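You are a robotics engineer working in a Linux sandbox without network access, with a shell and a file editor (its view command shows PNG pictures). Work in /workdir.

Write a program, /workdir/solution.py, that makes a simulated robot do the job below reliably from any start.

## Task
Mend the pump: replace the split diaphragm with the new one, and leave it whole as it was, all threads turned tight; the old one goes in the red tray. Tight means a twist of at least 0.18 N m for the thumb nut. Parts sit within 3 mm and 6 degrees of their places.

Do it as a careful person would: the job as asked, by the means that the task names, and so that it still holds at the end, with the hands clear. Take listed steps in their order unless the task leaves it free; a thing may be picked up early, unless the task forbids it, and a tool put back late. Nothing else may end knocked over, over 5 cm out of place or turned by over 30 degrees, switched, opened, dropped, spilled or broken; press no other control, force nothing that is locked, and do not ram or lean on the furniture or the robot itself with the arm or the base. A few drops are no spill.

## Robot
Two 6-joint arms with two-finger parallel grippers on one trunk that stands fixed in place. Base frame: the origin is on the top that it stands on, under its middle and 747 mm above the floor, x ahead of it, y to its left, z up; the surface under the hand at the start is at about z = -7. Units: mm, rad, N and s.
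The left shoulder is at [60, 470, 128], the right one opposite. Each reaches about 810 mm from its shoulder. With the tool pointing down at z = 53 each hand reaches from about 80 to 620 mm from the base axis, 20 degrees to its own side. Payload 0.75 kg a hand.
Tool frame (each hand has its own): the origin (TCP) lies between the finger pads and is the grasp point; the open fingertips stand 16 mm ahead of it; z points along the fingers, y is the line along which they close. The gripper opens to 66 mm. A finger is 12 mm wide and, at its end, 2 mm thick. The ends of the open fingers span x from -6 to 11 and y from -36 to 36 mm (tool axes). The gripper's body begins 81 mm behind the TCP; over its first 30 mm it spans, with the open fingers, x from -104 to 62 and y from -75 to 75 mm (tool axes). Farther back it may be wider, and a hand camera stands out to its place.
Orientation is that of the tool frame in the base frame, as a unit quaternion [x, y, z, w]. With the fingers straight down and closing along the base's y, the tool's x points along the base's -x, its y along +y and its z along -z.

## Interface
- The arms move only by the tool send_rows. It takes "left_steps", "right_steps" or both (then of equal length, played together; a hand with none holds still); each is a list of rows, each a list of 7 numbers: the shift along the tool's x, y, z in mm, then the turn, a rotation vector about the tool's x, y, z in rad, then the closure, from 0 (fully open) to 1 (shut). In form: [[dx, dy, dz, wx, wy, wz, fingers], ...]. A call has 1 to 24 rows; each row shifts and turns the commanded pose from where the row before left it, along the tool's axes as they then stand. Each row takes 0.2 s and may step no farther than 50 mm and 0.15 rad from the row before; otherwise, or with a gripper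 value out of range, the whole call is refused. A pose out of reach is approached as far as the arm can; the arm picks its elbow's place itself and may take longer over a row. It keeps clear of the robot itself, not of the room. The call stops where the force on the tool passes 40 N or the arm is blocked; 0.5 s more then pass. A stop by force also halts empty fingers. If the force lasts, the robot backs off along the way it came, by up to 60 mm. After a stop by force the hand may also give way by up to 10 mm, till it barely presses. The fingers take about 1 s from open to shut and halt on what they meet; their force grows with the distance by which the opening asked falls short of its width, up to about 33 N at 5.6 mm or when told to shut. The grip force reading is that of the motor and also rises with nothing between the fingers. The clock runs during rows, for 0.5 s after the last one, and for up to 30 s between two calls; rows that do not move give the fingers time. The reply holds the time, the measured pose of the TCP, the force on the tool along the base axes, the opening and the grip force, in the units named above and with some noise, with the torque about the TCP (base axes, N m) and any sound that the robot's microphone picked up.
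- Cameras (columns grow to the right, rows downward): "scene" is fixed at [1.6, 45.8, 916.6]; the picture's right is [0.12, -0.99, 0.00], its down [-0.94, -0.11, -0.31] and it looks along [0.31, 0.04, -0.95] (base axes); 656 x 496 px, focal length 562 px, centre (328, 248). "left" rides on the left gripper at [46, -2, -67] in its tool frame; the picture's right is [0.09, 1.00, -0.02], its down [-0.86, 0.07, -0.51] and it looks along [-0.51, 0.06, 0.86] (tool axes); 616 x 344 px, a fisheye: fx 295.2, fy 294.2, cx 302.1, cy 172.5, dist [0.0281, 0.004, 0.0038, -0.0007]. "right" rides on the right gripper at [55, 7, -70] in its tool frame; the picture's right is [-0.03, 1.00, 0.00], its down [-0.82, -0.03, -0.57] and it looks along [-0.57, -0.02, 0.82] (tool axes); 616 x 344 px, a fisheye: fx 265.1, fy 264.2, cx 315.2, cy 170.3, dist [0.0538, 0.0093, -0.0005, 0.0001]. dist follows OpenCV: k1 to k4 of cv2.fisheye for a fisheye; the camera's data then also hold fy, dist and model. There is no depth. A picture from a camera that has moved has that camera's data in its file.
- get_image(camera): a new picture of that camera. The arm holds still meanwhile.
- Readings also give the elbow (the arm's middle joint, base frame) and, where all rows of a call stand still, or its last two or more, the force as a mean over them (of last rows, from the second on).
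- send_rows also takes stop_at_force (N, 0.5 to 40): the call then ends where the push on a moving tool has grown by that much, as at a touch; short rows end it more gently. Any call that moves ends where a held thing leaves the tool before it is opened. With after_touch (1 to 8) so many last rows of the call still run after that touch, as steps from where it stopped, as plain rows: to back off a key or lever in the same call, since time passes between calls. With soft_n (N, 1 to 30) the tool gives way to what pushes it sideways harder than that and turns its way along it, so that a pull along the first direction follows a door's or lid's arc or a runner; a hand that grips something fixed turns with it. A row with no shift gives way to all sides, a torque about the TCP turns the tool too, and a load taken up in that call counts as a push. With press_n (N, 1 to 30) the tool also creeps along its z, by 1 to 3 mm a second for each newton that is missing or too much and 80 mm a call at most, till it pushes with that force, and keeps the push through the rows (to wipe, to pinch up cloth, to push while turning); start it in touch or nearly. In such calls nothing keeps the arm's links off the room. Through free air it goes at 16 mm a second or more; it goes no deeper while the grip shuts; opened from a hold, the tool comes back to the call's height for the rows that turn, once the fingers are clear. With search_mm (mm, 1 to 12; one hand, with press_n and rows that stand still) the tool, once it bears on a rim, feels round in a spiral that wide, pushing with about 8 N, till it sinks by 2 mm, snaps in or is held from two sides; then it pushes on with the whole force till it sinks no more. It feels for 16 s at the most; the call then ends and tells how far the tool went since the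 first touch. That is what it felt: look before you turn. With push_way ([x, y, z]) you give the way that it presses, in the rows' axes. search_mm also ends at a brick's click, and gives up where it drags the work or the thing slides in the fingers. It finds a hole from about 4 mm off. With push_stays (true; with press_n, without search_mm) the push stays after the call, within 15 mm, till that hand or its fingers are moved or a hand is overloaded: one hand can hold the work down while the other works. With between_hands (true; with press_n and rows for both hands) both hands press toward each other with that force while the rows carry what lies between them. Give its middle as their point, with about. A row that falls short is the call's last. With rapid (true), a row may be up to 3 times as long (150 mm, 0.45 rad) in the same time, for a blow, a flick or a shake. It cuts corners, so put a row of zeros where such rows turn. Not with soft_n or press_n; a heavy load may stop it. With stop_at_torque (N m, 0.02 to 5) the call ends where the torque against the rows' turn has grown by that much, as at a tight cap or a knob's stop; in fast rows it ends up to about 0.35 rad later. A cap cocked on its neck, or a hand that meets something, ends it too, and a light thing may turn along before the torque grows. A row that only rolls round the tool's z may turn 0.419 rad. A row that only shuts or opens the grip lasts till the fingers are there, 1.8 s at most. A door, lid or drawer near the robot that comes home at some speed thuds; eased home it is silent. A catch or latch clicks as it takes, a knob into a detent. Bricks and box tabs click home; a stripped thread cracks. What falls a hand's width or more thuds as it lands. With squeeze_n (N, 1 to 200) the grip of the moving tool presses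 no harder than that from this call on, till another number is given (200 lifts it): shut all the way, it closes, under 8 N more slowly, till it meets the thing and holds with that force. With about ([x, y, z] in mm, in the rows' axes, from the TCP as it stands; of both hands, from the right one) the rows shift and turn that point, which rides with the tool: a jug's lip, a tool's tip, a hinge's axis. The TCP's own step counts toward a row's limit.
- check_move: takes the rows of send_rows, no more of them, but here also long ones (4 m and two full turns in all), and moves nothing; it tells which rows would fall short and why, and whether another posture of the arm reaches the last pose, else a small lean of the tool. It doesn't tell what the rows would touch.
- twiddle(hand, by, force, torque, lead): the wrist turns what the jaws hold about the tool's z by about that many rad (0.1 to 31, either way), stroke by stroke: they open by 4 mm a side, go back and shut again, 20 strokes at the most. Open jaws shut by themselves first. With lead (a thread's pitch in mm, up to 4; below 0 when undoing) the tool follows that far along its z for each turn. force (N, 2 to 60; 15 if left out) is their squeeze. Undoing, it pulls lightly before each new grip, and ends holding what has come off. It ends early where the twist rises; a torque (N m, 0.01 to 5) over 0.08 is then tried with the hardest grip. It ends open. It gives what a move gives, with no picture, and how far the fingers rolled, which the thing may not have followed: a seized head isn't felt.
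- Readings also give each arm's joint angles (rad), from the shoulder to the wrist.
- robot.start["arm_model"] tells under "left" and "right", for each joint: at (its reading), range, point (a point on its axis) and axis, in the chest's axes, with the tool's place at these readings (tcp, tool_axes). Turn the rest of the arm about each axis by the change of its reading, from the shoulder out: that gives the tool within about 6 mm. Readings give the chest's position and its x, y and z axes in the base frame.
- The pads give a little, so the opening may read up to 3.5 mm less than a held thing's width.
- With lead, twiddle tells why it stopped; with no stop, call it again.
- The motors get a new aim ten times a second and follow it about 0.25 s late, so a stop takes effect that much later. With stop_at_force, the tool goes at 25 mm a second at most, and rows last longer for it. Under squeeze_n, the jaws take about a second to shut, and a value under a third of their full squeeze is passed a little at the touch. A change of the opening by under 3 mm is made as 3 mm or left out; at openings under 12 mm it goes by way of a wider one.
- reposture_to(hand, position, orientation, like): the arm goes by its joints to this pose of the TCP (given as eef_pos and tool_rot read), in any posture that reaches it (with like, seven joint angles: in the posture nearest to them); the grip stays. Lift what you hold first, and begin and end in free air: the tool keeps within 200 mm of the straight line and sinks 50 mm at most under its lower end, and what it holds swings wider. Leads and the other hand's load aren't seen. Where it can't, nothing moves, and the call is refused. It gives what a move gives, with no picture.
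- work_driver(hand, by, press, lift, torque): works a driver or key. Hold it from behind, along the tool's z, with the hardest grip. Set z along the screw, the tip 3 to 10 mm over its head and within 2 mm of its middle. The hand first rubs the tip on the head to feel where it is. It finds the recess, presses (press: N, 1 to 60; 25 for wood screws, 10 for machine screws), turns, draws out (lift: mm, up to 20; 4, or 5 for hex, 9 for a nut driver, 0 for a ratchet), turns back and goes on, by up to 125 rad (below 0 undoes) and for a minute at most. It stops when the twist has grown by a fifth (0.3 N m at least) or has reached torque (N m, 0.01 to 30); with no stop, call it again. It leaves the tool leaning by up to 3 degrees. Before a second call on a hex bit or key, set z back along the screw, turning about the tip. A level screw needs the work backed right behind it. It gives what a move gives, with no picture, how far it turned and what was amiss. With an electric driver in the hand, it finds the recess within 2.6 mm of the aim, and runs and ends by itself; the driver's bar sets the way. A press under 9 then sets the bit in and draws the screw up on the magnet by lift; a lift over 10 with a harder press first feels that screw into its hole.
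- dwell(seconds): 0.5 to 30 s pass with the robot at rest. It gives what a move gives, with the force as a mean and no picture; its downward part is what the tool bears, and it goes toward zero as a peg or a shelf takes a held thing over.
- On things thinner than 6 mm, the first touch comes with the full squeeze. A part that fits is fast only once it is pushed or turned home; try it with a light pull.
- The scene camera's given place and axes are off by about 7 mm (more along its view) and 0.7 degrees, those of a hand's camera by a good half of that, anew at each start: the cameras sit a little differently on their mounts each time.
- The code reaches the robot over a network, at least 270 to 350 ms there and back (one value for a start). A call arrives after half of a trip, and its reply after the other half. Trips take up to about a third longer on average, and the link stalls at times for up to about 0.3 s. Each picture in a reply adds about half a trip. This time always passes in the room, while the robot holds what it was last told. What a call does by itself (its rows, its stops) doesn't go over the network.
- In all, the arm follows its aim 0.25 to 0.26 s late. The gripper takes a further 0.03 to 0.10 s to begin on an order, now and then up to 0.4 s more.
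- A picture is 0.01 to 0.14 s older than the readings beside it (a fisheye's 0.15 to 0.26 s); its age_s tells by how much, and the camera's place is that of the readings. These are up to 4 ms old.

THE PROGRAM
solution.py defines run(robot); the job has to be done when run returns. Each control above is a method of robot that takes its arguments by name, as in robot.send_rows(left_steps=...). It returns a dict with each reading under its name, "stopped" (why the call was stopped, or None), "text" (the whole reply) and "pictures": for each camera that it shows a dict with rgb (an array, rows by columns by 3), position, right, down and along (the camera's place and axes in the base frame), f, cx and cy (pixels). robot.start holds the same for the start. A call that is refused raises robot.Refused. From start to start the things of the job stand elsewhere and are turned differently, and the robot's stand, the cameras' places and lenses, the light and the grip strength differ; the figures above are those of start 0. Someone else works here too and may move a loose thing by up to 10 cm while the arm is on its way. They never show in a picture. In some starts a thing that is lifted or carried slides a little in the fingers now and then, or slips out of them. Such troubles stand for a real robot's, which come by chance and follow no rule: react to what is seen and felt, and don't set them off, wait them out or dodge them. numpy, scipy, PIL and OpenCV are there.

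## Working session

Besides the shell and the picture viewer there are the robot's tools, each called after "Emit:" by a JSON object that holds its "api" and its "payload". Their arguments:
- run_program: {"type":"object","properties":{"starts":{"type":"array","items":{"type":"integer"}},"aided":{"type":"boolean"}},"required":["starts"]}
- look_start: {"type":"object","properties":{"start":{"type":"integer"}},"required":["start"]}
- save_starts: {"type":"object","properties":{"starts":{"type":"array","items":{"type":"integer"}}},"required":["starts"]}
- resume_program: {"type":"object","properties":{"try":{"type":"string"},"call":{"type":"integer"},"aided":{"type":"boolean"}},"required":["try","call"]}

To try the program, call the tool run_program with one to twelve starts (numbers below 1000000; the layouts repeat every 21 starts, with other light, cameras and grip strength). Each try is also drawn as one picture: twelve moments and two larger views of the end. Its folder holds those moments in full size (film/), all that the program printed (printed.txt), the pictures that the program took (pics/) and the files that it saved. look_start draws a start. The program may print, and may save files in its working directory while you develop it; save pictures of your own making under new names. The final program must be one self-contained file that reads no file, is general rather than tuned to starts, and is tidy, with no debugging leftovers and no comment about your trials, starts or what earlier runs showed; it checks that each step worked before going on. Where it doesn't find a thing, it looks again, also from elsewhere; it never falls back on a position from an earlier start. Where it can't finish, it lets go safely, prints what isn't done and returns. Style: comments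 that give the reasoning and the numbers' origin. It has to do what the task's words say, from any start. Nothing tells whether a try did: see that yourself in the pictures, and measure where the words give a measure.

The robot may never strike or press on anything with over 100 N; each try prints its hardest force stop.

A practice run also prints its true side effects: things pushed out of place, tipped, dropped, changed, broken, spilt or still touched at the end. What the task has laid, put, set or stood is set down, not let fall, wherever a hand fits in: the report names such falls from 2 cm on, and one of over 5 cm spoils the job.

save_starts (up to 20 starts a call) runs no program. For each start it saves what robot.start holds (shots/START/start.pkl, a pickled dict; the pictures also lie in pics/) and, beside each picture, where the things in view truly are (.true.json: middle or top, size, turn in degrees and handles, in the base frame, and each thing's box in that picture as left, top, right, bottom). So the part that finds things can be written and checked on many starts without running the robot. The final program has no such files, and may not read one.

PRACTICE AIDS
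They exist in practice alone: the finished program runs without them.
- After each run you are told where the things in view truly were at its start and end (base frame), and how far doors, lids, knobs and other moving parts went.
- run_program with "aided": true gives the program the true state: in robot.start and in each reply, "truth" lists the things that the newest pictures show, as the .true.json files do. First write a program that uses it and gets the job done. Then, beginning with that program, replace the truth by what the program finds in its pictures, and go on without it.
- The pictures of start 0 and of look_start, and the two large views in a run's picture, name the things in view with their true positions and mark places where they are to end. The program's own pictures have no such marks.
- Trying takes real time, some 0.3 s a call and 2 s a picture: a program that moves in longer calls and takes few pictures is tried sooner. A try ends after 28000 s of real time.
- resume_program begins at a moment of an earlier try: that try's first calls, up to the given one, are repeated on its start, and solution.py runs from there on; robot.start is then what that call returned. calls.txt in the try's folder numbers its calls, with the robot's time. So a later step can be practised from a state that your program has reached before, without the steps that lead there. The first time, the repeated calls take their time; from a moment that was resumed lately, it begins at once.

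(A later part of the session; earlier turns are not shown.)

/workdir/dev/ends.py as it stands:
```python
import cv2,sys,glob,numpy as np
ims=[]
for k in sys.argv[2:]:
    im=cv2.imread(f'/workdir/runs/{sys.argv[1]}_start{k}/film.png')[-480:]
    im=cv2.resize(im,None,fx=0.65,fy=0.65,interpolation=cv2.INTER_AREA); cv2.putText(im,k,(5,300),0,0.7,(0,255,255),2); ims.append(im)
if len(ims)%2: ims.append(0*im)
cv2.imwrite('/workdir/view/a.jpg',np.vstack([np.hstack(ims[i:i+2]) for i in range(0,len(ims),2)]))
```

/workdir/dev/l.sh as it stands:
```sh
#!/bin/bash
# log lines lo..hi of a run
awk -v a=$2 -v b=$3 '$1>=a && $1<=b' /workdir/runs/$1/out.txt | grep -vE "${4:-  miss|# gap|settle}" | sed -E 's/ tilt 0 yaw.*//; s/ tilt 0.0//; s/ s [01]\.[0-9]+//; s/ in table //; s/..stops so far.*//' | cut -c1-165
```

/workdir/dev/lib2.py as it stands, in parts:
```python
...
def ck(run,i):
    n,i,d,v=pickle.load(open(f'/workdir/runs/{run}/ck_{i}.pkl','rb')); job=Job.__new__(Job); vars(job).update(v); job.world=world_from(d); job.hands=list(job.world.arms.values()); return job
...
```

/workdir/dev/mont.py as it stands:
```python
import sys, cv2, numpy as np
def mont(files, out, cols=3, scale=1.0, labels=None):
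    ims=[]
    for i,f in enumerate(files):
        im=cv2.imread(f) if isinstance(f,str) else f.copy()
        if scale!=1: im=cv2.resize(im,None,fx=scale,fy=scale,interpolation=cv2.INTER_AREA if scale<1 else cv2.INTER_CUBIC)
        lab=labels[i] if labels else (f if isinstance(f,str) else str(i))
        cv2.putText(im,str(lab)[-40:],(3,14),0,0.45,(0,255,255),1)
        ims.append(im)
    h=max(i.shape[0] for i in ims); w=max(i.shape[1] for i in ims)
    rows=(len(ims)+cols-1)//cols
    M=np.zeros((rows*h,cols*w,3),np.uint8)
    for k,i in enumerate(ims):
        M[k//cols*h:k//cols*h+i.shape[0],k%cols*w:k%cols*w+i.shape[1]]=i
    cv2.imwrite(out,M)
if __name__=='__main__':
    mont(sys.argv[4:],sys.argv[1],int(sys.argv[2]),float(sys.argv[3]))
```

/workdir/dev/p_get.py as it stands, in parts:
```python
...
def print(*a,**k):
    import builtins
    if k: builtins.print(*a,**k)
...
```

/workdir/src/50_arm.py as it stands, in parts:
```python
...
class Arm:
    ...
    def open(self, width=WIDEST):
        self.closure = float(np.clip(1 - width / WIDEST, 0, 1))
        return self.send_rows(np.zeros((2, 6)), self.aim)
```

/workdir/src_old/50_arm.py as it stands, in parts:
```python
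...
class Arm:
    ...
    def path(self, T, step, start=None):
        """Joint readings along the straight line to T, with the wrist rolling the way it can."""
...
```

```bash
cd /workdir && grep -n "STEP [1-5] " runs/073_start715/out.txt | cut -c1-80; bash dev/l.sh 073_start715 200 470 | grep -E "team|see far nut|unscrew|FAILED|stopped" | cut -c1-140 | sed -E 's/ +/ /g; s/\|u\|.*in pump//' | awk '{printf "%s | ", $0} END {print ""}' | cut -c1-3000;  bash dev/l.sh 073_start715 440 530 | grep -vE "miss|see (near|cover)|# gap" | cut -c1-150 | sed -E 's/ +/ /g' | head -70
```

```text
99:35 ## STEP 1 get both hands to the pump t 94.1 cpu 23
386:205 ## STEP 2 take the near nut off t 551.1 cpu 146
656:331 ## STEP 3 take the far nut off t 833.0 cpu 156
1502:721 ## STEP 4 take the cover off t 1761.4 cpu 209
1550:746 ## STEP 5 look into the pump t 1821.0 cpu 211
205 # team near nut right 57.18 26.74 4.19 0.0 0.55 [58.8 -0. 72.5] | 205 # team near nut right 57.18 26.74 4.19 0.0 0.55 [58.8 -0. 72.5] | 208 see far nut 0.91  [67.5 -0.3 62. ]  | 210 see far nut 0.93  [67.5 -0.3 62.1]  | 219 see far nut nan  [67.5 -0.3 62.1]  | 221 see far nut nan  [67.5 -0.3 62.1]  | 228 see far nut nan  [67.5 -0.3 62.1]  | 230 616.0s r roll<unscrew 10 [124.6 92.5 70.5] F [ 0.4 -2. 2.8] Mz -0.03 w 23.0 hold 18.1  | 233 see far nut nan  [67.5 -0.3 62.1]  | 235 625.9s r roll<unscrew 10 [125.5 93.7 72.7] F [1.3 3.5 3.4] Mz -0.03 w 23.4 hold 18.2  | 238 see far nut nan  [67.5 -0.3 62.1]  | 241 638.7s r roll<unscrew 10 [124.7 92. 72.7] F [ -2.3 -13.3 -0.3] Mz -0.01 w 23.0 hold 18.6  | 244 see far nut nan  [67.5 -0.3 62.1]  | 246 648.6s r roll<unscrew 10 [125.2 93.5 72.9] F [-0.3 -7.9 -0.9] Mz -0.05 w 23.0 hold 18.7  | 249 see far nut nan  [67.5 -0.3 62.1]  | 252 661.6s r roll<unscrew 10 [125. 92.8 71.9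] F [-0.2 -1.4 -0.4] Mz -0.02 w 23.0 hold 18.4  | 255 see far nut 0.94  [67.5 -0.3 62.1]  | 260 679.4s r roll<unscrew 10 [125.5 91.4 72.9] F [ 0.9 -2.8 -2.7] Mz -0.03 w 23.0 hold 18.0  | 263 see far nut nan  [67.5 -0.3 62.1]  | 267 694.7s r roll<unscrew 10 [124.1 89.5 77.1] F [-1.9 -8.9 0.5] Mz -0.03 w 23.4 hold 17.8  | 270 see far nut 0.90  [67.5 -0.3 62.1]  | 275 712.4s r roll<unscrew 9 [123.5 89.2 78.8] F [ 2.2 12.2 11.9] Mz -0.08 w 23.0 hold 17.8  | 278 see far nut 0.91  [67.5 -0.3 62.1]  | 283 see far nut 0.58  [67.5 -0.3 62.1]  | 288 see far nut nan  [67.5 -0.3 62.1]  | 295 see far nut 0.60  [67.5 -0.3 62.1]  | 301 see far nut nan  [67.5 -0.3 62.1]  | 311 see far nut 0.68  [67.5 -0.3 62.1]  | 317 see far nut nan  [67.5 -0.3 62.1]  | 317 see far nut nan  [67.5 -0.3 62.1]  | 331 # team far nut right 57.18 30.81 4.19 0.0 0.55 [-54.6 -11.7 59.5] | 331 # team far nut right 57.18 30.81 4.19 0.0 0.55 [-54.6 -11.7 59.5] | 337 see far nut nan  [67.5 -0.3 62.1]  | 339 see far nut nan  [67.5 -0.3 62.1]  | 346 see far nut 0.89  [67.5 -0.3 62.1]  | 348 see far nut 0.92  [67.4 -0.3 62.1]  | 348 see far nut 0.92  [67.4 -0.3 62.1]  | 354 see far nut 0.95  [67.6 0. 60.8]  | 357 898.2s r roll<unscrew 10 [251.4 48.2 74. ] F [ 4.9 13. 10.5] Mz -0.04 w 23.0 hold 21.6  | 360 see far nut 0.92  [68. 0. 61.5]  | 362 908.9s r roll<unscrew 10 [250.7 48.6 74.1] F [-0.1 1.5 7.5] Mz -0.01 w 23.0 hold 21.6  | 365 see far nut 0.92  [68. 0. 62.2]  | 370 926.8s r roll<unscrew 10 [251.4 48.3 74.2] F [-1.1 -2.4 2.8] Mz -0.03 w 23.4 hold 21.0  | 373 see far nut 0.93  [68. 0. 63.1]  | 376 939.0s r roll<unscrew 10 [251.1 48.3 77.3] F [ -4.6 -16.5 -3.7] Mz -0.03 w 22.7 hold 21.2  | 379 see far nut 0.89  [68. 0. 63.4]  | 383 954.7s r roll<unscrew 10 [251.4 48.4 78. ] F [ -4.6 -12.2 0. ] Mz -0.02 w 23.4 hold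 20.9  | 386 see far nut 0.91  [68. 0. 64.4]  | 390 970.0s r roll<unscrew 10 [251.4 48.1 77.5] F [ -5.7 -16.1 1.1] Mz 0.02 w 23.0 hold 19.3  | 393 see far nut 0.93  [68. 0. 64.7]  | 398 988.5s r roll<unscrew 10 [252.9 47.8 75.7] F [-0.5 -4.1 -0.2] Mz 0.01 w 23.0 hol
440 1083.3s r open<pinch 2 [251.9 47.8 78.6] F [ -6.2 -15.9 -0.3] Mz 0.01 w 23.0 hold 19.2 
441 1086.3s r roll<unscrew 10 [251.4 49.6 78.7] F [3.2 9.1 4.4] Mz -0.04 w 23.0 hold 18.9 
442 1088.3s r open<strokes 2 [251. 49.8 78. ] F [ 3.6 10. 2.6] Mz -0.03 w 41.0 hold 19.6 
443 1091.3s r roll<strokes 10 [251. 50.2 81.7] F [1.5 5.2 3.2] Mz 0.0 w 41.0 hold 20.3 
444 see far nut 0.91 |u| 0.8 at [252. 49.3 58.7] yaw -15.1 in pump [68. -0. 64.9] 
446 # spin 56.0 4.0 4.13
447 1098.9s r open<pinch 2 [252.1 49.8 77.5] F [-2.7 -8.4 -0.6] Mz 0.0 w 23.0 hold 19.3 
448 1101.8s r roll<unscrew 10 [252.5 49. 77.6] F [1.7 3.3 7. ] Mz -0.05 w 23.0 hold 18.9 
449 1103.8s r open<strokes 2 [252.4 48.6 78.1] F [-2.7 -6.4 -0.4] Mz 0.0 w 40.3 hold 19.6 
450 1106.8s r roll<strokes 10 [252. 48.9 75.3] F [-0.2 -0.9 0.4] Mz -0.02 w 40.3 hold 19.0 
451 see far nut 0.93 |u| 0.9 at [251.9 49.5 58.9] yaw -15.1 in pump [68. 0. 65.] 
452 # spin 60.0 4.0 4.28
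453 1111.7s r open<pinch 2 [252.1 48.1 77.2] F [-2.2 -7. -0.2] Mz 0.0 w 23.4 hold 19.3 
454 1116.1s r roll<turn 17 [251.4 49.3 77.4] F [1.4 4.4 2.7] Mz -0.05 w 23.4 hold 19.6 
455 1118.0s r open<strokes 2 [251.3 49.8 76.5] F [ 3.8 10.4 3.7] Mz 0.0 w 40.3 hold 19.7 
456 1121.0s r roll<strokes 10 [250.8 49. 78. ] F [-1.2 -3.8 0.5] Mz 0.01 w 40.3 hold 19.4 
457 see far nut 0.92 |u| 1.0 at [252.1 49.3 58.7] yaw -15.1 in pump [68. 0. 64.9] 
459 # spin 64.0 3.9 4.19
460 1128.6s r open<pinch 2 [252.1 47.6 77.3] F [-1.6 -6.4 -0.7] Mz 0.03 w 23.0 hold 19.6 
461 1131.6s r roll<unscrew 10 [251.2 49.1 77.5] F [2.7 8.5 3.5] Mz -0.01 w 23.0 hold 18.5 
462 1133.6s r open<strokes 2 [251.3 49.2 76.8] F [ 3.7 10.5 3.5] Mz -0.01 w 41.0 hold 19.2 
463 1136.6s r roll<strokes 10 [250.9 49.4 78.8] F [-1.1 -1.8 0.9] Mz 0.0 w 41.0 hold 18.9 
464 see far nut 0.96 |u| 0.9 at [252.1 49.2 58.8] yaw -15.2 in pump [68. 0. 64.9] 
465 # spin 67.9 4.0 4.24
466 1141.6s r open<pinch 2 [252.1 49.5 77.5] F [-2.5 -8.6 1. ] Mz 0.03 w 23.4 hold 19.0 
467 1146.0s r roll<turn 17 [252.2 48.1 78.3] F [-1.8 -7.7 0.4] Mz -0.01 w 23.4 hold 19.1 
467 # FAILED the far nut does not get to the end of its thread
468 1147.9s r open<free_hands 2 [252.2 48.3 77. ] F [ 4.2 11.6 3.5] Mz -0.02 w 39.2 hold 19.6 
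469 1150.6s r move<back_off 8 [249.8 50. 143.2] F [ -5.3 -14.9 -4.3] Mz -0.01 w 39.2 hold 18.5 
470 1152.6s l press<back_off 5 [124.2 72.1 68.9] F [-1.6 0.3 -0.2] Mz 0.09 w 0.0 
471 1154.0s l open<back_off 2 [124.8 71.6 69.3] F [-1.5 0.1 -0.9] Mz 0.08 w 6.1 
472 1156.5s l move<back_off 7 [ 98. 76.5 110.5] F [ 0.6 0.7 -4.1] Mz -0.06 w 6.1 
473 1162.2s r go<rest 24 [ 359.6 -386.8 200.6] F [9.7 3. 1.2] Mz 0.02 w 39.2 
474 1165.1s r go<rest 10 [ 262.9 -581.1 220.4] F [ 7.1 -3.1 3.7] Mz -0.01 w 39.2 
475 1167.2s l open<looks_at 2 [ 97.8 76.2 110.7] F [ 0.6 2.3 -3.9] Mz -0.11 w 65.9 
476 1172.0s l go<views 19 [258.4 42.2 160.3] F [-1.1 -1. 0.9] Mz 0.04 w 65.9 
478 1175.0s l go<views 7 [261.1 15.2 152.8] F [-6.7 15.5 -4.5] Mz 0.03 w 65.9 
480 1179.0s l go<views 12 [248.2 37.3 162.9] F [ 2.8 -7.5 0.2] Mz 0.02 w 65.9 
481 see far nut 0.87 |u| 0.5 at [253.1 50.2 59.2] yaw -15.1 in pump [68. 0. 65.3] 
481 see far nut 0.87 |u| 1.2 at [252.8 50.5 60.3] yaw -15.2 in pump [66.7 -0. 66.2] 
481 see far nut 0.88 |u| 1.5 at [253.2 50.3 60.3] yaw -15.1 in pump [66.6 -0.2 66.2] 
481 see far nut 0.84 |u| 2.8 at [253. 50.2 59.5] yaw -15.2 tilt 0.4 in pump [66.1 -0.3 65.3] 
481 see far nut 0.87 |u| 0.6 at [253.1 50.3 59.9] yaw -15.2 tilt 0.6 in pump [66.2 -0.2 65.7] 
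481 see far nut 0.89 |u| 0.4 at [253.1 50.4 60. ] yaw -15.2 tilt 0.9 in pump [66.1 -0.1 65.8] 
481 see far nut 0.84 |u| 1.6 at [253.5 50.8 61.3] yaw -15.2 tilt 0.8 in pump [66.5 0.4 67.1] 
481 see far nut 0.88 |u| 1.4 at [253.1 50.5 60.1] yaw -15.2 tilt 1.0 in pump [66.2 -0. 65.9] 
481 see far nut 0.91 |u| 0.4 at [253.1 50.5 60.1] yaw -15.2 tilt 1.2 in pump [66.2 -0. 65.9] 
481 see far nut 0.86 |u| 2.2 at [254. 51.3 63. ] yaw -15.2 tilt 0.9 in pump [66.8 1. 68.8] 
481 see far nut 0.87 |u| 2.8 at [253.2 50.6 60.3] yaw -15.2 tilt 1.3 in pump [66.2 0.1 66.1] 
481 see far nut 0.91 |u| 0.5 at [253.1 50.5 60.2] yaw -15.2 tilt 1.4 in pump [66.2 0. 66. ] 
481 # on pins far nut 0.88 [66.2 0. 66. ]
481 # team far nut right 63.49 38.35 5.76 0.0 0.8 [-54.9 11.8 59.8]
481 # team far nut right 63.49 38.35 5.76 0.0 0.8 [-54.9 11.8 59.8]
482 1186.3s l open<reach_for 2 [247.6 37.3 163.4] F [ 4. -10.2 1.6] Mz 0.01 w 0.0 
483 1190.1s l go<reach_for 14 [ 87.9 128.1 120.4] F [-1. -6.6 -1.5] Mz -0.1 w 0.0 
484 see far nut nan |u| 0.0 at [253.1 50.5 60.2] yaw -15.2 tilt 1.4 in pump [66.2 0. 66. ] 
484 see far nut nan |u| 3.0 at [253.1 50.5 60.2] yaw -15.2 tilt 1.4 in pump [66.2 0. 66. ] 
484 # search 0.22 [120.5 75.5] -103.18
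484 see far nut 0.22 |u| 1.0 at [105.8 12.4 60.2] yaw -103.2 tilt 1.4 in pump [66.2 0. 66. ] 
485 1194.0s l move<reach_for 7 [116.1 108.5 87.6] F [-0.7 7.4 1.1] Mz 0.18 w 0.0 
486 see far nut nan |u| 0.0 at [253.2 50.4 60. ] yaw -15.3 tilt 1.4 in pump [66.1 0. 65.9] 
486 see far nut nan |u| 2.4 at [253.2 50.4 60. ] yaw -15.3 tilt 1.4 in pump [66.1 0. 65.9] 
487 1197.7s l move<reach_for 7 [129. 98.6 70.8] F [1.2 4.1 1.1] Mz 0.02 w 0.0 
488 1199.8s l move<hold_for 6 [130.7 100.5 67.5] F [0.7 3.5 7. ] Mz -0.18 w 0.0 
489 1201.7s l press<hold_for 5 [129.3 98.8 67.1] F [-1.4 -4. 21.5] Mz 0.16 w 0.0 
490 1202.9s r open<reach_for 2 [ 262.6 -581.4 220.3] F [ 7.4 -2.4 3.6] Mz -0.03 w 39.2 hold 22.0 
491 1208.7s r go<reach_for 24 [312.5 -74. 158.2] F [ -6.7 -10.7 -3.8] Mz -0.03 w 39.2 hold 21.7 
492 1211.6s r go<reach_for 10 [251.2 46. 141.4] F [ -5.7 -19.6 -5.4] Mz -0.01 w 39.2 hold 21.4 
493 see far nut 0.84 |u| 0.5 at [253. 49.6 59.8] yaw -15.5 tilt 1.5 in pump [66. 0.1 65.8] 
494 1214.4s r move<reach_for 6 [253.7 47.7 92.8] F [ 3.8 13.2 1.1] Mz -0.03 w 39.2 hold 22.5 
```

```bash
cd /workdir; grep -n "^THREAD\|^PITCH\|^ROOF\|^STUD_TOP\|^STUD_X" src/*.py | cut -c1-170; bash dev/l.sh 073_start715 494 721 | grep -E "spin|lift|FAILED|turn|stayed|risen|roll<unscrew" | cut -c1-120 | sed -E 's/ +/ /g; s/[0-9.]+s //' | head -80
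```

```text
src/30_parts.py:4:STUD_X, STUD_TOP, DECK, ROOF = 68.0, 72.0, 12.0, 61.0
src/30_parts.py:6:PITCH, THREAD = 1.0, 6.2           # of the studs: rise per turn, and the length that a nut engages
502 # spin 0.0 5.5 4.4
504 r roll<turn 23 [252.6 49.1 79.9] F [ -3.8 -10.6 -0.1] Mz -0.02 w 22.7 hold 21.2 
510 # spin 5.5 5.5 4.48
512 r roll<turn 23 [252.4 49.3 78. ] F [-2.4 -5.1 -0.6] Mz 0.0 w 23.4 hold 21.8 
515 # spin 11.0 5.4 4.44
517 r roll<turn 23 [252.8 49.2 78.7] F [-3. -6.6 0. ] Mz 0.0 w 22.7 hold 22.0 
520 # spin 16.4 5.4 4.56
522 r roll<turn 23 [252.6 49.6 78.5] F [3.1 7.6 5.6] Mz -0.01 w 23.0 hold 21.3 
523 r move<lift 8 [252.7 50. 94.5] F [ 5.7 17.4 1.8] Mz -0.05 w 23.0 hold 21.2 
525 r move<lift 8 [252.1 49.9 82.9] F [2. 4.8 1.1] Mz -0.06 w 23.0 hold 21.7 
525 # FAILED the far nut does not come up with the fingers
562 # spin 0.0 5.5 4.44
564 r roll<turn 23 [252.5 50.8 78.2] F [2.6 7.1 1.4] Mz 0.03 w 23.0 hold 1.4 stopped in row 2 (right hand): th
565 l press<turn 5 [126.2 94. 67.3] F [-1.4 -1.2 22.2] Mz 0.19 w 0.0 
566 r move<lift 8 [249.2 48.4 84.6] F [ -9.4 -20.6 -13.7] Mz 0.03 w 23.0 hold 23.6 
567 r move<lift 5 [252.9 48.5 79.1] F [ 2.7 4.2 -1.2] Mz 0.02 w 22.7 hold 17.7 
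567 # FAILED the far nut does not come up with the fingers
601 # spin 0.0 5.5 4.19
603 r roll<unscrew 14 [252.8 47.1 81.5] F [-1. -2.4 1.7] Mz -0.02 w 23.0 hold 19.2 
606 # spin 5.5 5.5 4.42
608 r roll<turn 23 [251.9 47. 78.8] F [-3.8 -9.2 -2.6] Mz -0.02 w 23.4 hold 18.5 
611 # spin 11.0 5.5 4.24
613 r roll<turn 23 [252.5 47.1 80.4] F [ -4.8 -12.4 -2.1] Mz -0.03 w 22.7 hold 19.2 
616 # spin 16.5 5.5 4.49
618 r roll<turn 23 [252.3 46.8 79.1] F [-3.5 -9.6 0.3] Mz 0.04 w 23.4 hold 19.3 
621 # spin 22.0 5.5 4.53
623 r roll<turn 23 [252.5 47. 81.3] F [-3.6 -8.8 0.3] Mz -0.01 w 22.7 hold 18.6 
624 r move<lift 8 [253.5 47.3 95.2] F [-1.6 -5.9 -2.8] Mz 0.02 w 22.7 hold 19.2 
626 r move<lift 7 [252.7 46.8 80.3] F [-3.5 -7.5 -2.3] Mz 0.01 w 22.7 hold 19.5 
626 # FAILED the far nut does not come up with the fingers
659 # spin 0.0 5.5 4.26
661 r roll<turn 23 [251.7 47.1 78.9] F [2.8 7.5 0.9] Mz -0.01 w 23.0 hold 0.8 stopped in row 3 (right hand): t
662 l press<turn 5 [125.7 89.8 67.6] F [-1.3 -4.1 21.2] Mz 0.19 w 0.0 
663 r move<lift 8 [244.8 48.2 96.4] F [ -5.2 -5.4 -10.8] Mz -0.03 w 23.4 hold 23.5 
665 r move<lift 9 [253.7 45.3 80.5] F [ -5. -16.5 -4.4] Mz 0.04 w 22.7 hold 16.1 
665 # FAILED the far nut does not come up with the fingers
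699 # spin 0.0 5.5 4.21
701 r roll<turn 23 [253.4 44.1 80.7] F [3.2 7. 2.5] Mz 0.02 w 23.0 hold 1.5 stopped in row 3 (right hand): th
702 l press<turn 5 [124.2 87.2 68. ] F [-1.1 -5.3 19.4] Mz -0.07 w 0.0 
703 r move<lift 8 [247.4 43.9 93.1] F [ -9.5 -14.6 -16.3] Mz 0.0 w 23.0 hold 23.3 
```

```bash
cd /workdir && grep -n '"spin"' src/70_job.py; bash dev/l.sh 073_start715 205 467 | grep -E "spin" | awk '{printf "%s:%s/%s ", $1,$4,$6} END {print ""}';  bash dev/l.sh 073_start716 0 330 | grep -E "spin|FAILED|STEP" | awk '{printf "%s:%s/%s ", $1,$4,$6} END {print ""}'
```

```text
412:            log("spin", gone, stroke, world.raised(name))  #DEV
228:0.0/0.0 233:3.9/0.42 239:7.8/1.03 244:11.7/1.45 250:15.6/2.24 258:19.5/2.67 265:23.5/3.49 273:27.4/4.03 278:30.7/4.63 283:33.9/4.62 290:37.1/4.57 296:40.3/4.37 301:43.5/4.52 306:46.6/4.52 313:49.9/4.44 355:0.0/0.64 360:4.0/1.25 368:8.0/1.85 374:12.0/2.55 381:16.0/3.05 388:20.0/3.78 396:24.0/4.1 402:28.0/4.11 407:32.0/4.06 415:36.0/4.07 420:40.0/4.3 425:44.0/4.42 433:48.0/4.22 439:52.0/4.05 446:56.0/4.13 452:60.0/4.28 459:64.0/4.19 465:67.9/4.24 
0:0/the 25:1/both 52:2/the 75:0.0/0.66 79:3.0/0.66 84:6.0/0.79 89:9.0/0.79 94:11.9/1.4 98:14.9/1.4 103:17.9/2.33 107:20.9/2.33 112:23.9/3.42 116:26.9/3.42 121:29.9/4.22 125:32.9/4.22 130:35.9/4.22 134:38.9/4.22 139:41.9/4.16 143:44.9/4.16 149:47.9/4.36 153:50.9/4.36 158:53.9/4.04 162:56.9/4.04 167:59.9/3.89 171:62.9/3.89 176:65.9/4.01 180:68.9/4.01 182:the/nut 220:0.0/4.47 225:5.5/5.0 230:11.0/5.08 235:16.5/5.11 254:3/the 273:0.0/0.01 281:3.4/0.52 287:6.8/1.28 292:10.2/2.0 297:13.6/2.46 302:17.0/3.03 308:20.4/3.59 315:23.8/4.11 320:27.2/4.69 326:30.6/4.76 
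```

```bash
cd /workdir && for n in 524 625 664 704; do bash dev/l.sh 073_start715 $n $n | cut -c1-150; done; python3 dev/mont.py view/a.jpg 2 0.7 runs/073_start715/ov/0{524,625,664,704}.jpg; cat > dev/plat.py <<'E'
exec(open('/workdir/dev/lib2.py').read())
import re
rows=[]
for r in sys.argv[1:]:
  for d in sorted(glob.glob(f'/workdir/runs/{r}_*')):
    run=os.path.basename(d); txt=open(d+'/out.txt').read()
    try: w=ck(run,4).world
    except Exception: continue
    o=[]
    for i in (2,3):
        t=txt.split(f'## STEP {i} ')[1].split('## STEP')[0].split('FAILED')[0]
        S=np.array([[float(x) for x in m] for m in re.findall(r'# spin ([-\d.]+) ([-\d.]+) ([-\d.]+)',t)])
        if len(S): o.append(f'{S[0,2]:.1f}->{np.median(S[-3:,2]):.1f} ({(S[-1,0]+S[-1,1])/6.28:.1f})')
    rows.append((round(w.size,3),run[-3:],' '.join(o)))
print(' | '.join(f'{a} {b} {c}' for a,b,c in sorted(rows)))
E
python3 dev/plat.py 066 067 073
```

```text
524    see far nut 0.98 |u| 0.8 at [252.4  50.1  74.4] yaw -135.3 tilt 0.2 in right [-0.1  0.2 19.4] 
524    see cover 0.86 |u| 3.4 at [181.6  66.   12.3] yaw -14.9 tilt 6.0 in pump [ 0. -0. 12.] 
625    see far nut 1.00 |u| 0.9 at [253.   47.5  74.4] yaw -134.2 tilt 0.7 in right [-0.5  0.2 20.6] 
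625    see cover 0.72 |u| 2.5 at [185.1  61.1  11.4] yaw -14.1 tilt 5.1 in pump [ 0. -0. 12.] 
664    see far nut 0.58 |u| 1.2 at [244.2  48.5  77.3] yaw -76.1 tilt 0.6 in right [ 0.5 -0.  19.1] 
664    see far nut 0.56 |u| 1.0 at [244.2  48.5  77.3] yaw -76.1 tilt 0.6 in right [ 0.5 -0.  19.1] 
664    see far nut 0.61 |u| 0.7 at [244.6  46.8  76.9] yaw -76.1 tilt 1.2 in right [-1.3 -0.1 19.5] 
664    see cover 0.85 |u| 3.0 at [188.9  60.8  15.9] yaw -15.1 tilt 6.6 in pump [ 0.  0. 12.] 
704    see far nut 0.75 |u| 1.3 at [251.9  44.   75.5] yaw -76.9 tilt 0.2 in right [-0.7  0.1 20.5] 
704    see far nut 0.80 |u| 1.7 at [252.   43.5  74.8] yaw -76.9 tilt 0.2 in right [-1.2  0.  21.2] 
704    see far nut 0.96 |u| 1.1 at [252.1  42.8  74.1] yaw -76.9 tilt 1.8 in right [-1.9  0.  21.8] 
704    see cover 0.89 |u| 1.0 at [189.2  59.5   8.8] yaw -15.9 tilt 0.5 in pump [-0.  0. 12.] 
704    see cover 0.87 |u| 2.1 at [189.3  59.9   8. ] yaw -15.9 in pump [ 0.  0. 12.] 
0.923 708 1.6->5.2 (6.8) 0.2->5.6 (7.2) | 0.934 659 0.0->6.8 (7.9) 0.3->5.9 (6.9) | 0.934 701 0.0->6.3 (7.4) 0.6->6.7 (6.9) | 0.934 722 0.0->6.7 (7.9) 0.5->7.0 (7.5) | 0.935 698 0.4->6.4 (7.4) | 0.935 719 0.0->5.6 (8.8) 0.1->6.2 (8.0) | 0.936 693 0.7->6.9 (7.4) 2.4->6.4 (4.6) | 0.937 693 0.6->6.8 (7.9) 2.0->6.9 (5.6) | 0.937 714 0.9->6.8 (7.1) 1.4->6.6 (6.3) | 0.941 696 0.0->5.0 (7.9) 1.1->5.7 (6.1) | 0.941 717 0.0->4.9 (8.2) 1.1->5.9 (7.4) | 0.942 700 0.1->5.8 (8.4) 0.6->5.6 (7.0) | 0.942 703 0.1->5.5 (6.9) 0.0->4.8 (8.4) | 0.944 724 0.2->5.7 (7.9) 0.0->5.5 (8.4) | 0.947 721 0.0->5.7 (8.1) 0.6->5.7 (7.9) | 0.959 699 0.0->6.2 (7.9) 0.0->6.5 (6.8) | 0.96 720 0.1->6.5 (7.9) 0.0->6.7 (7.9) | 0.979 715 0.0->4.5 (8.5) 0.6->4.2 (11.4) | 0.98 694 1.1->6.0 (6.5) 1.1->5.3 (5.8) | 0.981 706 1.3->5.7 (7.0) 0.0->5.6 (8.7) |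 0.989 716 0.7->4.0 (11.4) 0.0->4.9 (7.6) | 0.992 695 0.3->5.2 (7.2) 0.2->5.0 (7.9) | 1.003 712 -0.0->5.8 (8.4) 0.5->5.5 (7.9) | 1.003 713 0.1->6.1 (7.9) 0.0->6.5 (7.9) | 1.008 704 0.0->5.0 (8.7) 0.2->5.6 (7.9) | 1.008 725 0.1->5.6 (7.9) 0.6->6.1 (7.5) | 1.019 707 1.3->4.8 (7.1) 1.9->5.5 (6.4) | 1.029 709 0.3->5.4 (7.9) -0.0->4.5 (8.8) | 1.039 710 0.0->5.1 (8.8) 0.8->5.4 (7.9) | 1.057 697 0.2->6.3 (7.5) 1.7->6.2 (6.1) | 1.057 718 0.5->6.6 (7.6) 1.7->6.0 (6.1) | 1.063 711 0.1->6.0 (7.9) 0.1->6.0 (7.9) | 1.063 726 0.1->5.7 (8.3) 0.4->5.1 (8.0) | 1.064 705 0.0->5.8 (8.3) 0.7->5.6 (7.6) | 1.066 702 0.0->5.0 (7.9) 0.3->4.8 (7.0) | 1.067 723 0.0->5.1 (8.6) 0.2->4.7 (7.9)
```

View /workdir/view/a.jpg

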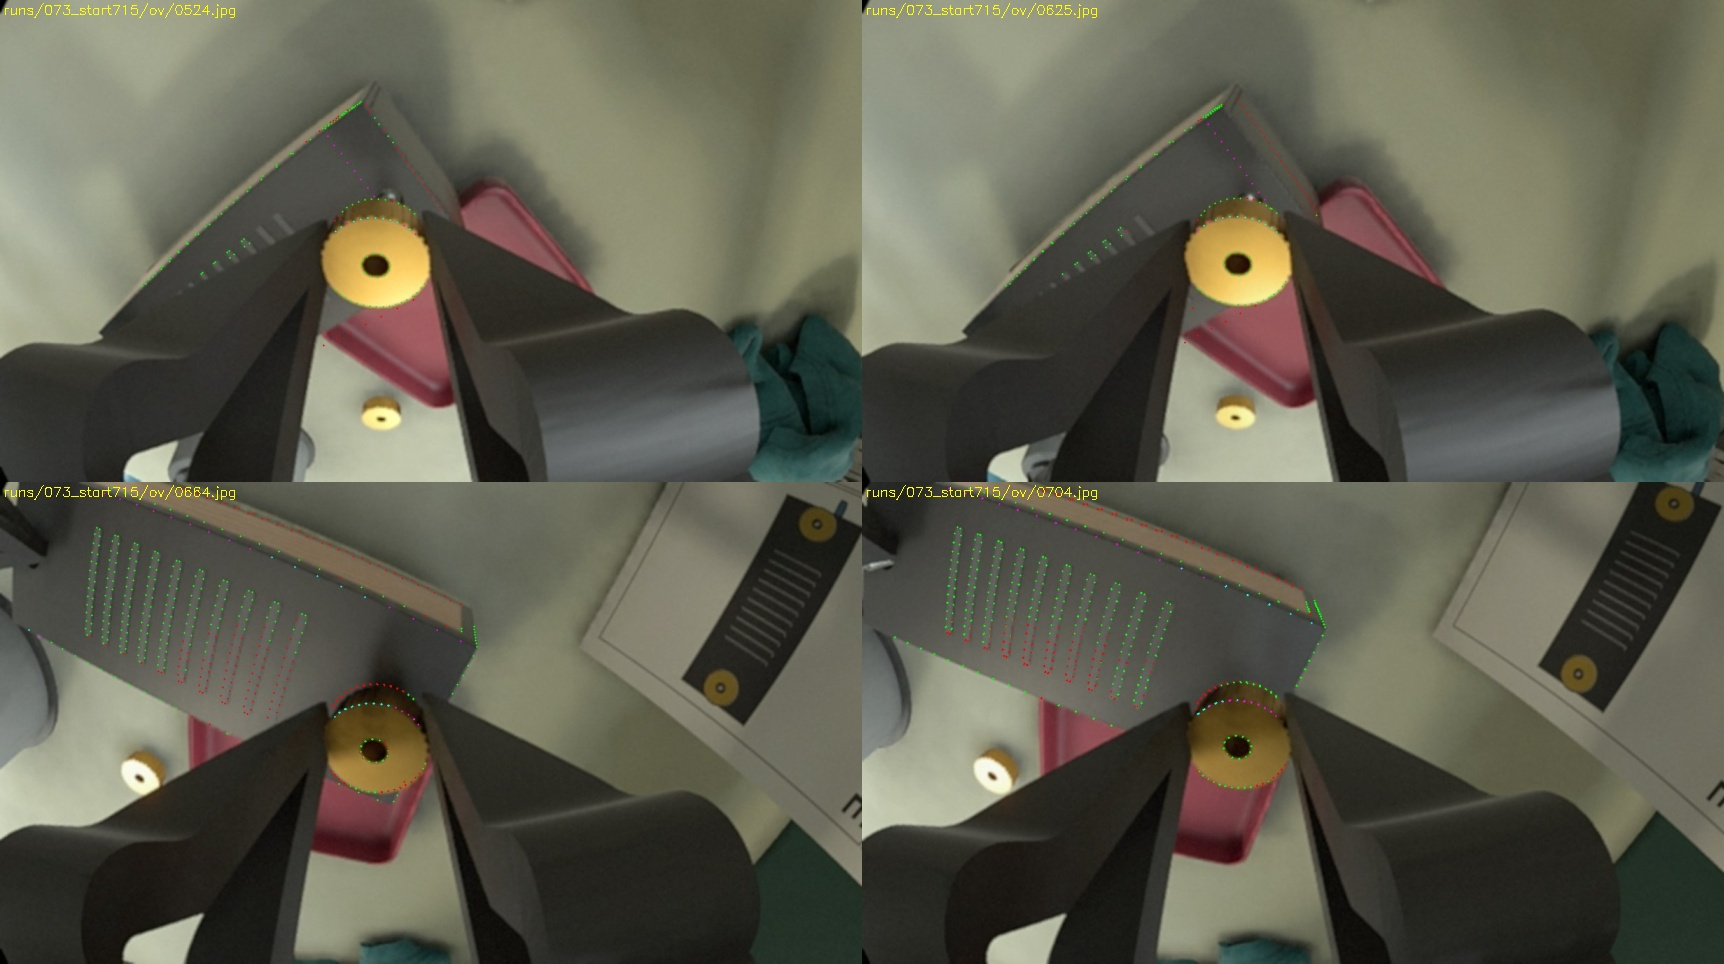

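```bash
cd /workdir && grep -n "def " src/70_job.py src/40_world.py src/60_hand.py | head -150
```

```text
src/70_job.py:21:def excess(a, b):
src/70_job.py:26:    def __init__(self, robot):
src/70_job.py:35:    def overview(self):
src/70_job.py:38:    def nearest(self, point):
src/70_job.py:41:    def spot(self, picture, name):
src/70_job.py:50:    def looks_at(self, place, *how):
src/70_job.py:58:    def inspect(self, name, place):
src/70_job.py:63:    def is_on_pins(self, name):
src/70_job.py:69:    def find(self, name, **options):
src/70_job.py:75:        def places():
src/70_job.py:82:        def shows(picture, place):
src/70_job.py:99:    def find_lost(self):
src/70_job.py:103:    def calibrate(self, hand):
src/70_job.py:126:    def first_overview(self):
src/70_job.py:138:    def survey(self):
src/70_job.py:161:    def map_out(self, picture):
src/70_job.py:167:    def free_places(self, name, need, cost, yaws):
src/70_job.py:173:        def distance(names):
src/70_job.py:176:        def cramped(free):
src/70_job.py:195:    def parking(self, name, hands):
src/70_job.py:207:    def grasps(self, name, leans=(0,)):
src/70_job.py:215:    def best_grasp(self, hand, name, goal=None):
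src/70_job.py:224:        def rate(T):
src/70_job.py:233:    def pick(self, hand, name, goal=None):
src/70_job.py:241:    def drag(self, name):
src/70_job.py:261:    def park(self, name, hand):
src/70_job.py:269:    def fetch(self, hand, name, goal):
src/70_job.py:279:    def holds(self, hand, name):
src/70_job.py:289:    def team(self, name):
src/70_job.py:327:    def hold_for(self, name):
src/70_job.py:340:    def end_hold(self, holder):
src/70_job.py:344:    def suits(self, place, tasks):
src/70_job.py:348:        def can_do(name, gone):
src/70_job.py:357:    def carry_pump(self, places, tasks):
src/70_job.py:370:    def make_room(self, tasks):
src/70_job.py:379:    def get_ready(self):
src/70_job.py:387:    def put_back(self):
src/70_job.py:396:    def strokes(self, hand, name, way):
src/70_job.py:417:    def turn(self, hand, angle, torque):
src/70_job.py:424:    def unscrew(self, hand, name):
src/70_job.py:439:    def tighten(self, hand, name):
src/70_job.py:459:    def fitter(self, name):
src/70_job.py:462:    def take_off(self, name):
src/70_job.py:477:    def look_inside(self):
src/70_job.py:482:        def turn_round():
src/70_job.py:486:        def share(picture, turn):
src/70_job.py:505:    def throw_out(self, name):
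src/70_job.py:522:    def line_up(self, hand, name, yaw, offset):
src/70_job.py:538:    def insert(self, hand, name):
src/70_job.py:552:        def over(height):
src/70_job.py:555:        def come_over():
src/70_job.py:583:    def let_go(self, hand, name):
src/70_job.py:589:    def bring(self, name):
src/70_job.py:602:    def slide_on(self, name):
src/70_job.py:612:    def snap_on(self, name):
src/70_job.py:615:        def pushed_home(hand, forces):
src/70_job.py:649:    def screw_on(self, name):
src/70_job.py:668:    def steps(self):
src/70_job.py:683:    def free_hands(self):
src/70_job.py:697:    def attempt(self, step):
src/70_job.py:719:    def work(self, steps):
src/70_job.py:734:def run(robot):
src/40_world.py:24:    def __init__(self):
src/40_world.py:31:    def remember(self):
src/40_world.py:34:    def recall(self, memory):
src/40_world.py:37:    def reset(self, name, sigma, value=0.0):
src/40_world.py:46:    def __getitem__(self, name):
src/40_world.py:50:    def size(self):
src/40_world.py:54:    def table(self):
src/40_world.py:57:    def loosen(self, name, shift=0.0, lift=0.0, tilt=0.0, turn=0.0, axes=np.eye(3)):
src/40_world.py:63:    def add(self, name, shape, parent, anchor, scaled=True, **doubt):
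src/40_world.py:67:    def put(self, name, parent, anchor, **doubt):
src/40_world.py:72:    def hand_to(self, name, parent, **doubt):
src/40_world.py:79:    def on(self, parent):
src/40_world.py:84:    def all_of(self, name):
src/40_world.py:87:    def scale(self, name):
src/40_world.py:90:    def pose(self, name):
src/40_world.py:101:    def photograph(self, robot, camera, reply=None):
src/40_world.py:107:    def camera(self, picture):
src/40_world.py:113:    def in_view(self, picture, name):
src/40_world.py:116:    def _fit(self, picture, get_edges, get_transform, need, rounds):
src/40_world.py:155:    def see(self, picture, name, need=0.5):
src/40_world.py:159:        def edges():
src/40_world.py:163:        def transform():
src/40_world.py:172:    def see_whole(self, picture, name):
src/40_world.py:178:    def see_fingers(self, picture):
src/40_world.py:188:        def edges():
src/40_world.py:198:    def hidden_by_arms(self, picture):
src/40_world.py:212:        def hidden(uv, X):
src/40_world.py:221:    def points(self, name):
src/40_world.py:224:    def distance(self, points, names):
src/40_world.py:232:    def room(self, balls, ignore=()):
src/40_world.py:238:    def is_overturned(self, name):
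src/40_world.py:241:    def handle(self, name):
src/40_world.py:251:    def seat(self, name):
src/40_world.py:254:    def in_pump(self, name):
src/40_world.py:258:    def raised(self, name):
src/40_world.py:262:    def thread(self, name, raised, lift):
src/40_world.py:266:    def candidates(self, picture, name, centre, radius, level=0.0, skip=()):
src/40_world.py:283:    def lay(self, name, T, shift):
src/40_world.py:290:    def recognise_tray(self, picture, near):
src/40_world.py:303:    def recognise(self, picture, name, near=None, shift=4.0, enough=0.7):
src/40_world.py:310:        def guesses():
src/40_world.py:333:    def has_stayed_down(self, picture, name):
src/40_world.py:343:    def resting(self, name, R):
src/40_world.py:347:    def on_pins(self, pictures, name):
src/40_world.py:365:    def top_of_pump(self):
src/40_world.py:368:    def ways_to_lie(self, picture, name, place, propped):
src/40_world.py:382:    def examine(self, pictures, name, place):
src/40_world.py:408:    def hollow(self, pictures, T):
src/60_hand.py:10:def turned(T, turns):
src/60_hand.py:14:def swept(balls, poses, backs, rises):
src/60_hand.py:26:    def rim(self):
src/60_hand.py:30:    def clearance(self, q, ignore=()):
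src/60_hand.py:38:    def free_roll(self, way):
src/60_hand.py:47:    def went_wrong_at(self, q):
src/60_hand.py:51:    def room_to_work(self, poses, width, ignore):
src/60_hand.py:63:    def rate(self, poses, width, ignore):
src/60_hand.py:69:    def within_reach(self, T):
src/60_hand.py:75:    def drawn_back(self, T, distance):
src/60_hand.py:81:    def go(self, T, polite=False):
src/60_hand.py:106:    def resting(self):
src/60_hand.py:112:    def is_resting(self):
src/60_hand.py:115:    def rest(self):
src/60_hand.py:119:    def fold_away(self):
src/60_hand.py:125:    def views(self, point, distances, slant=(0, 0.75)):
src/60_hand.py:147:    def watch(self, name):
src/60_hand.py:162:    def grip(self, name):
src/60_hand.py:165:    def opening_for(self, name):
src/60_hand.py:168:    def reach_for(self, name, grasp, width, within=1.4):
src/60_hand.py:170:        def target(back):
src/60_hand.py:181:    def pinch(self, name):
src/60_hand.py:190:    def take_hold(self, name, grasp):
src/60_hand.py:200:    def lift(self, name, grip):
src/60_hand.py:205:        def popped():
src/60_hand.py:235:    def draw_clear(self):
src/60_hand.py:244:    def check_load(self, picture):
src/60_hand.py:260:    def back_off(self, distance=45):
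src/60_hand.py:267:    def choose_place(self, places):
src/60_hand.py:283:    def set_down(self, places, into=None):
```

```bash
cd /workdir && python3 dev/ends.py 073 716 720 725
```

```text
(no output)
```

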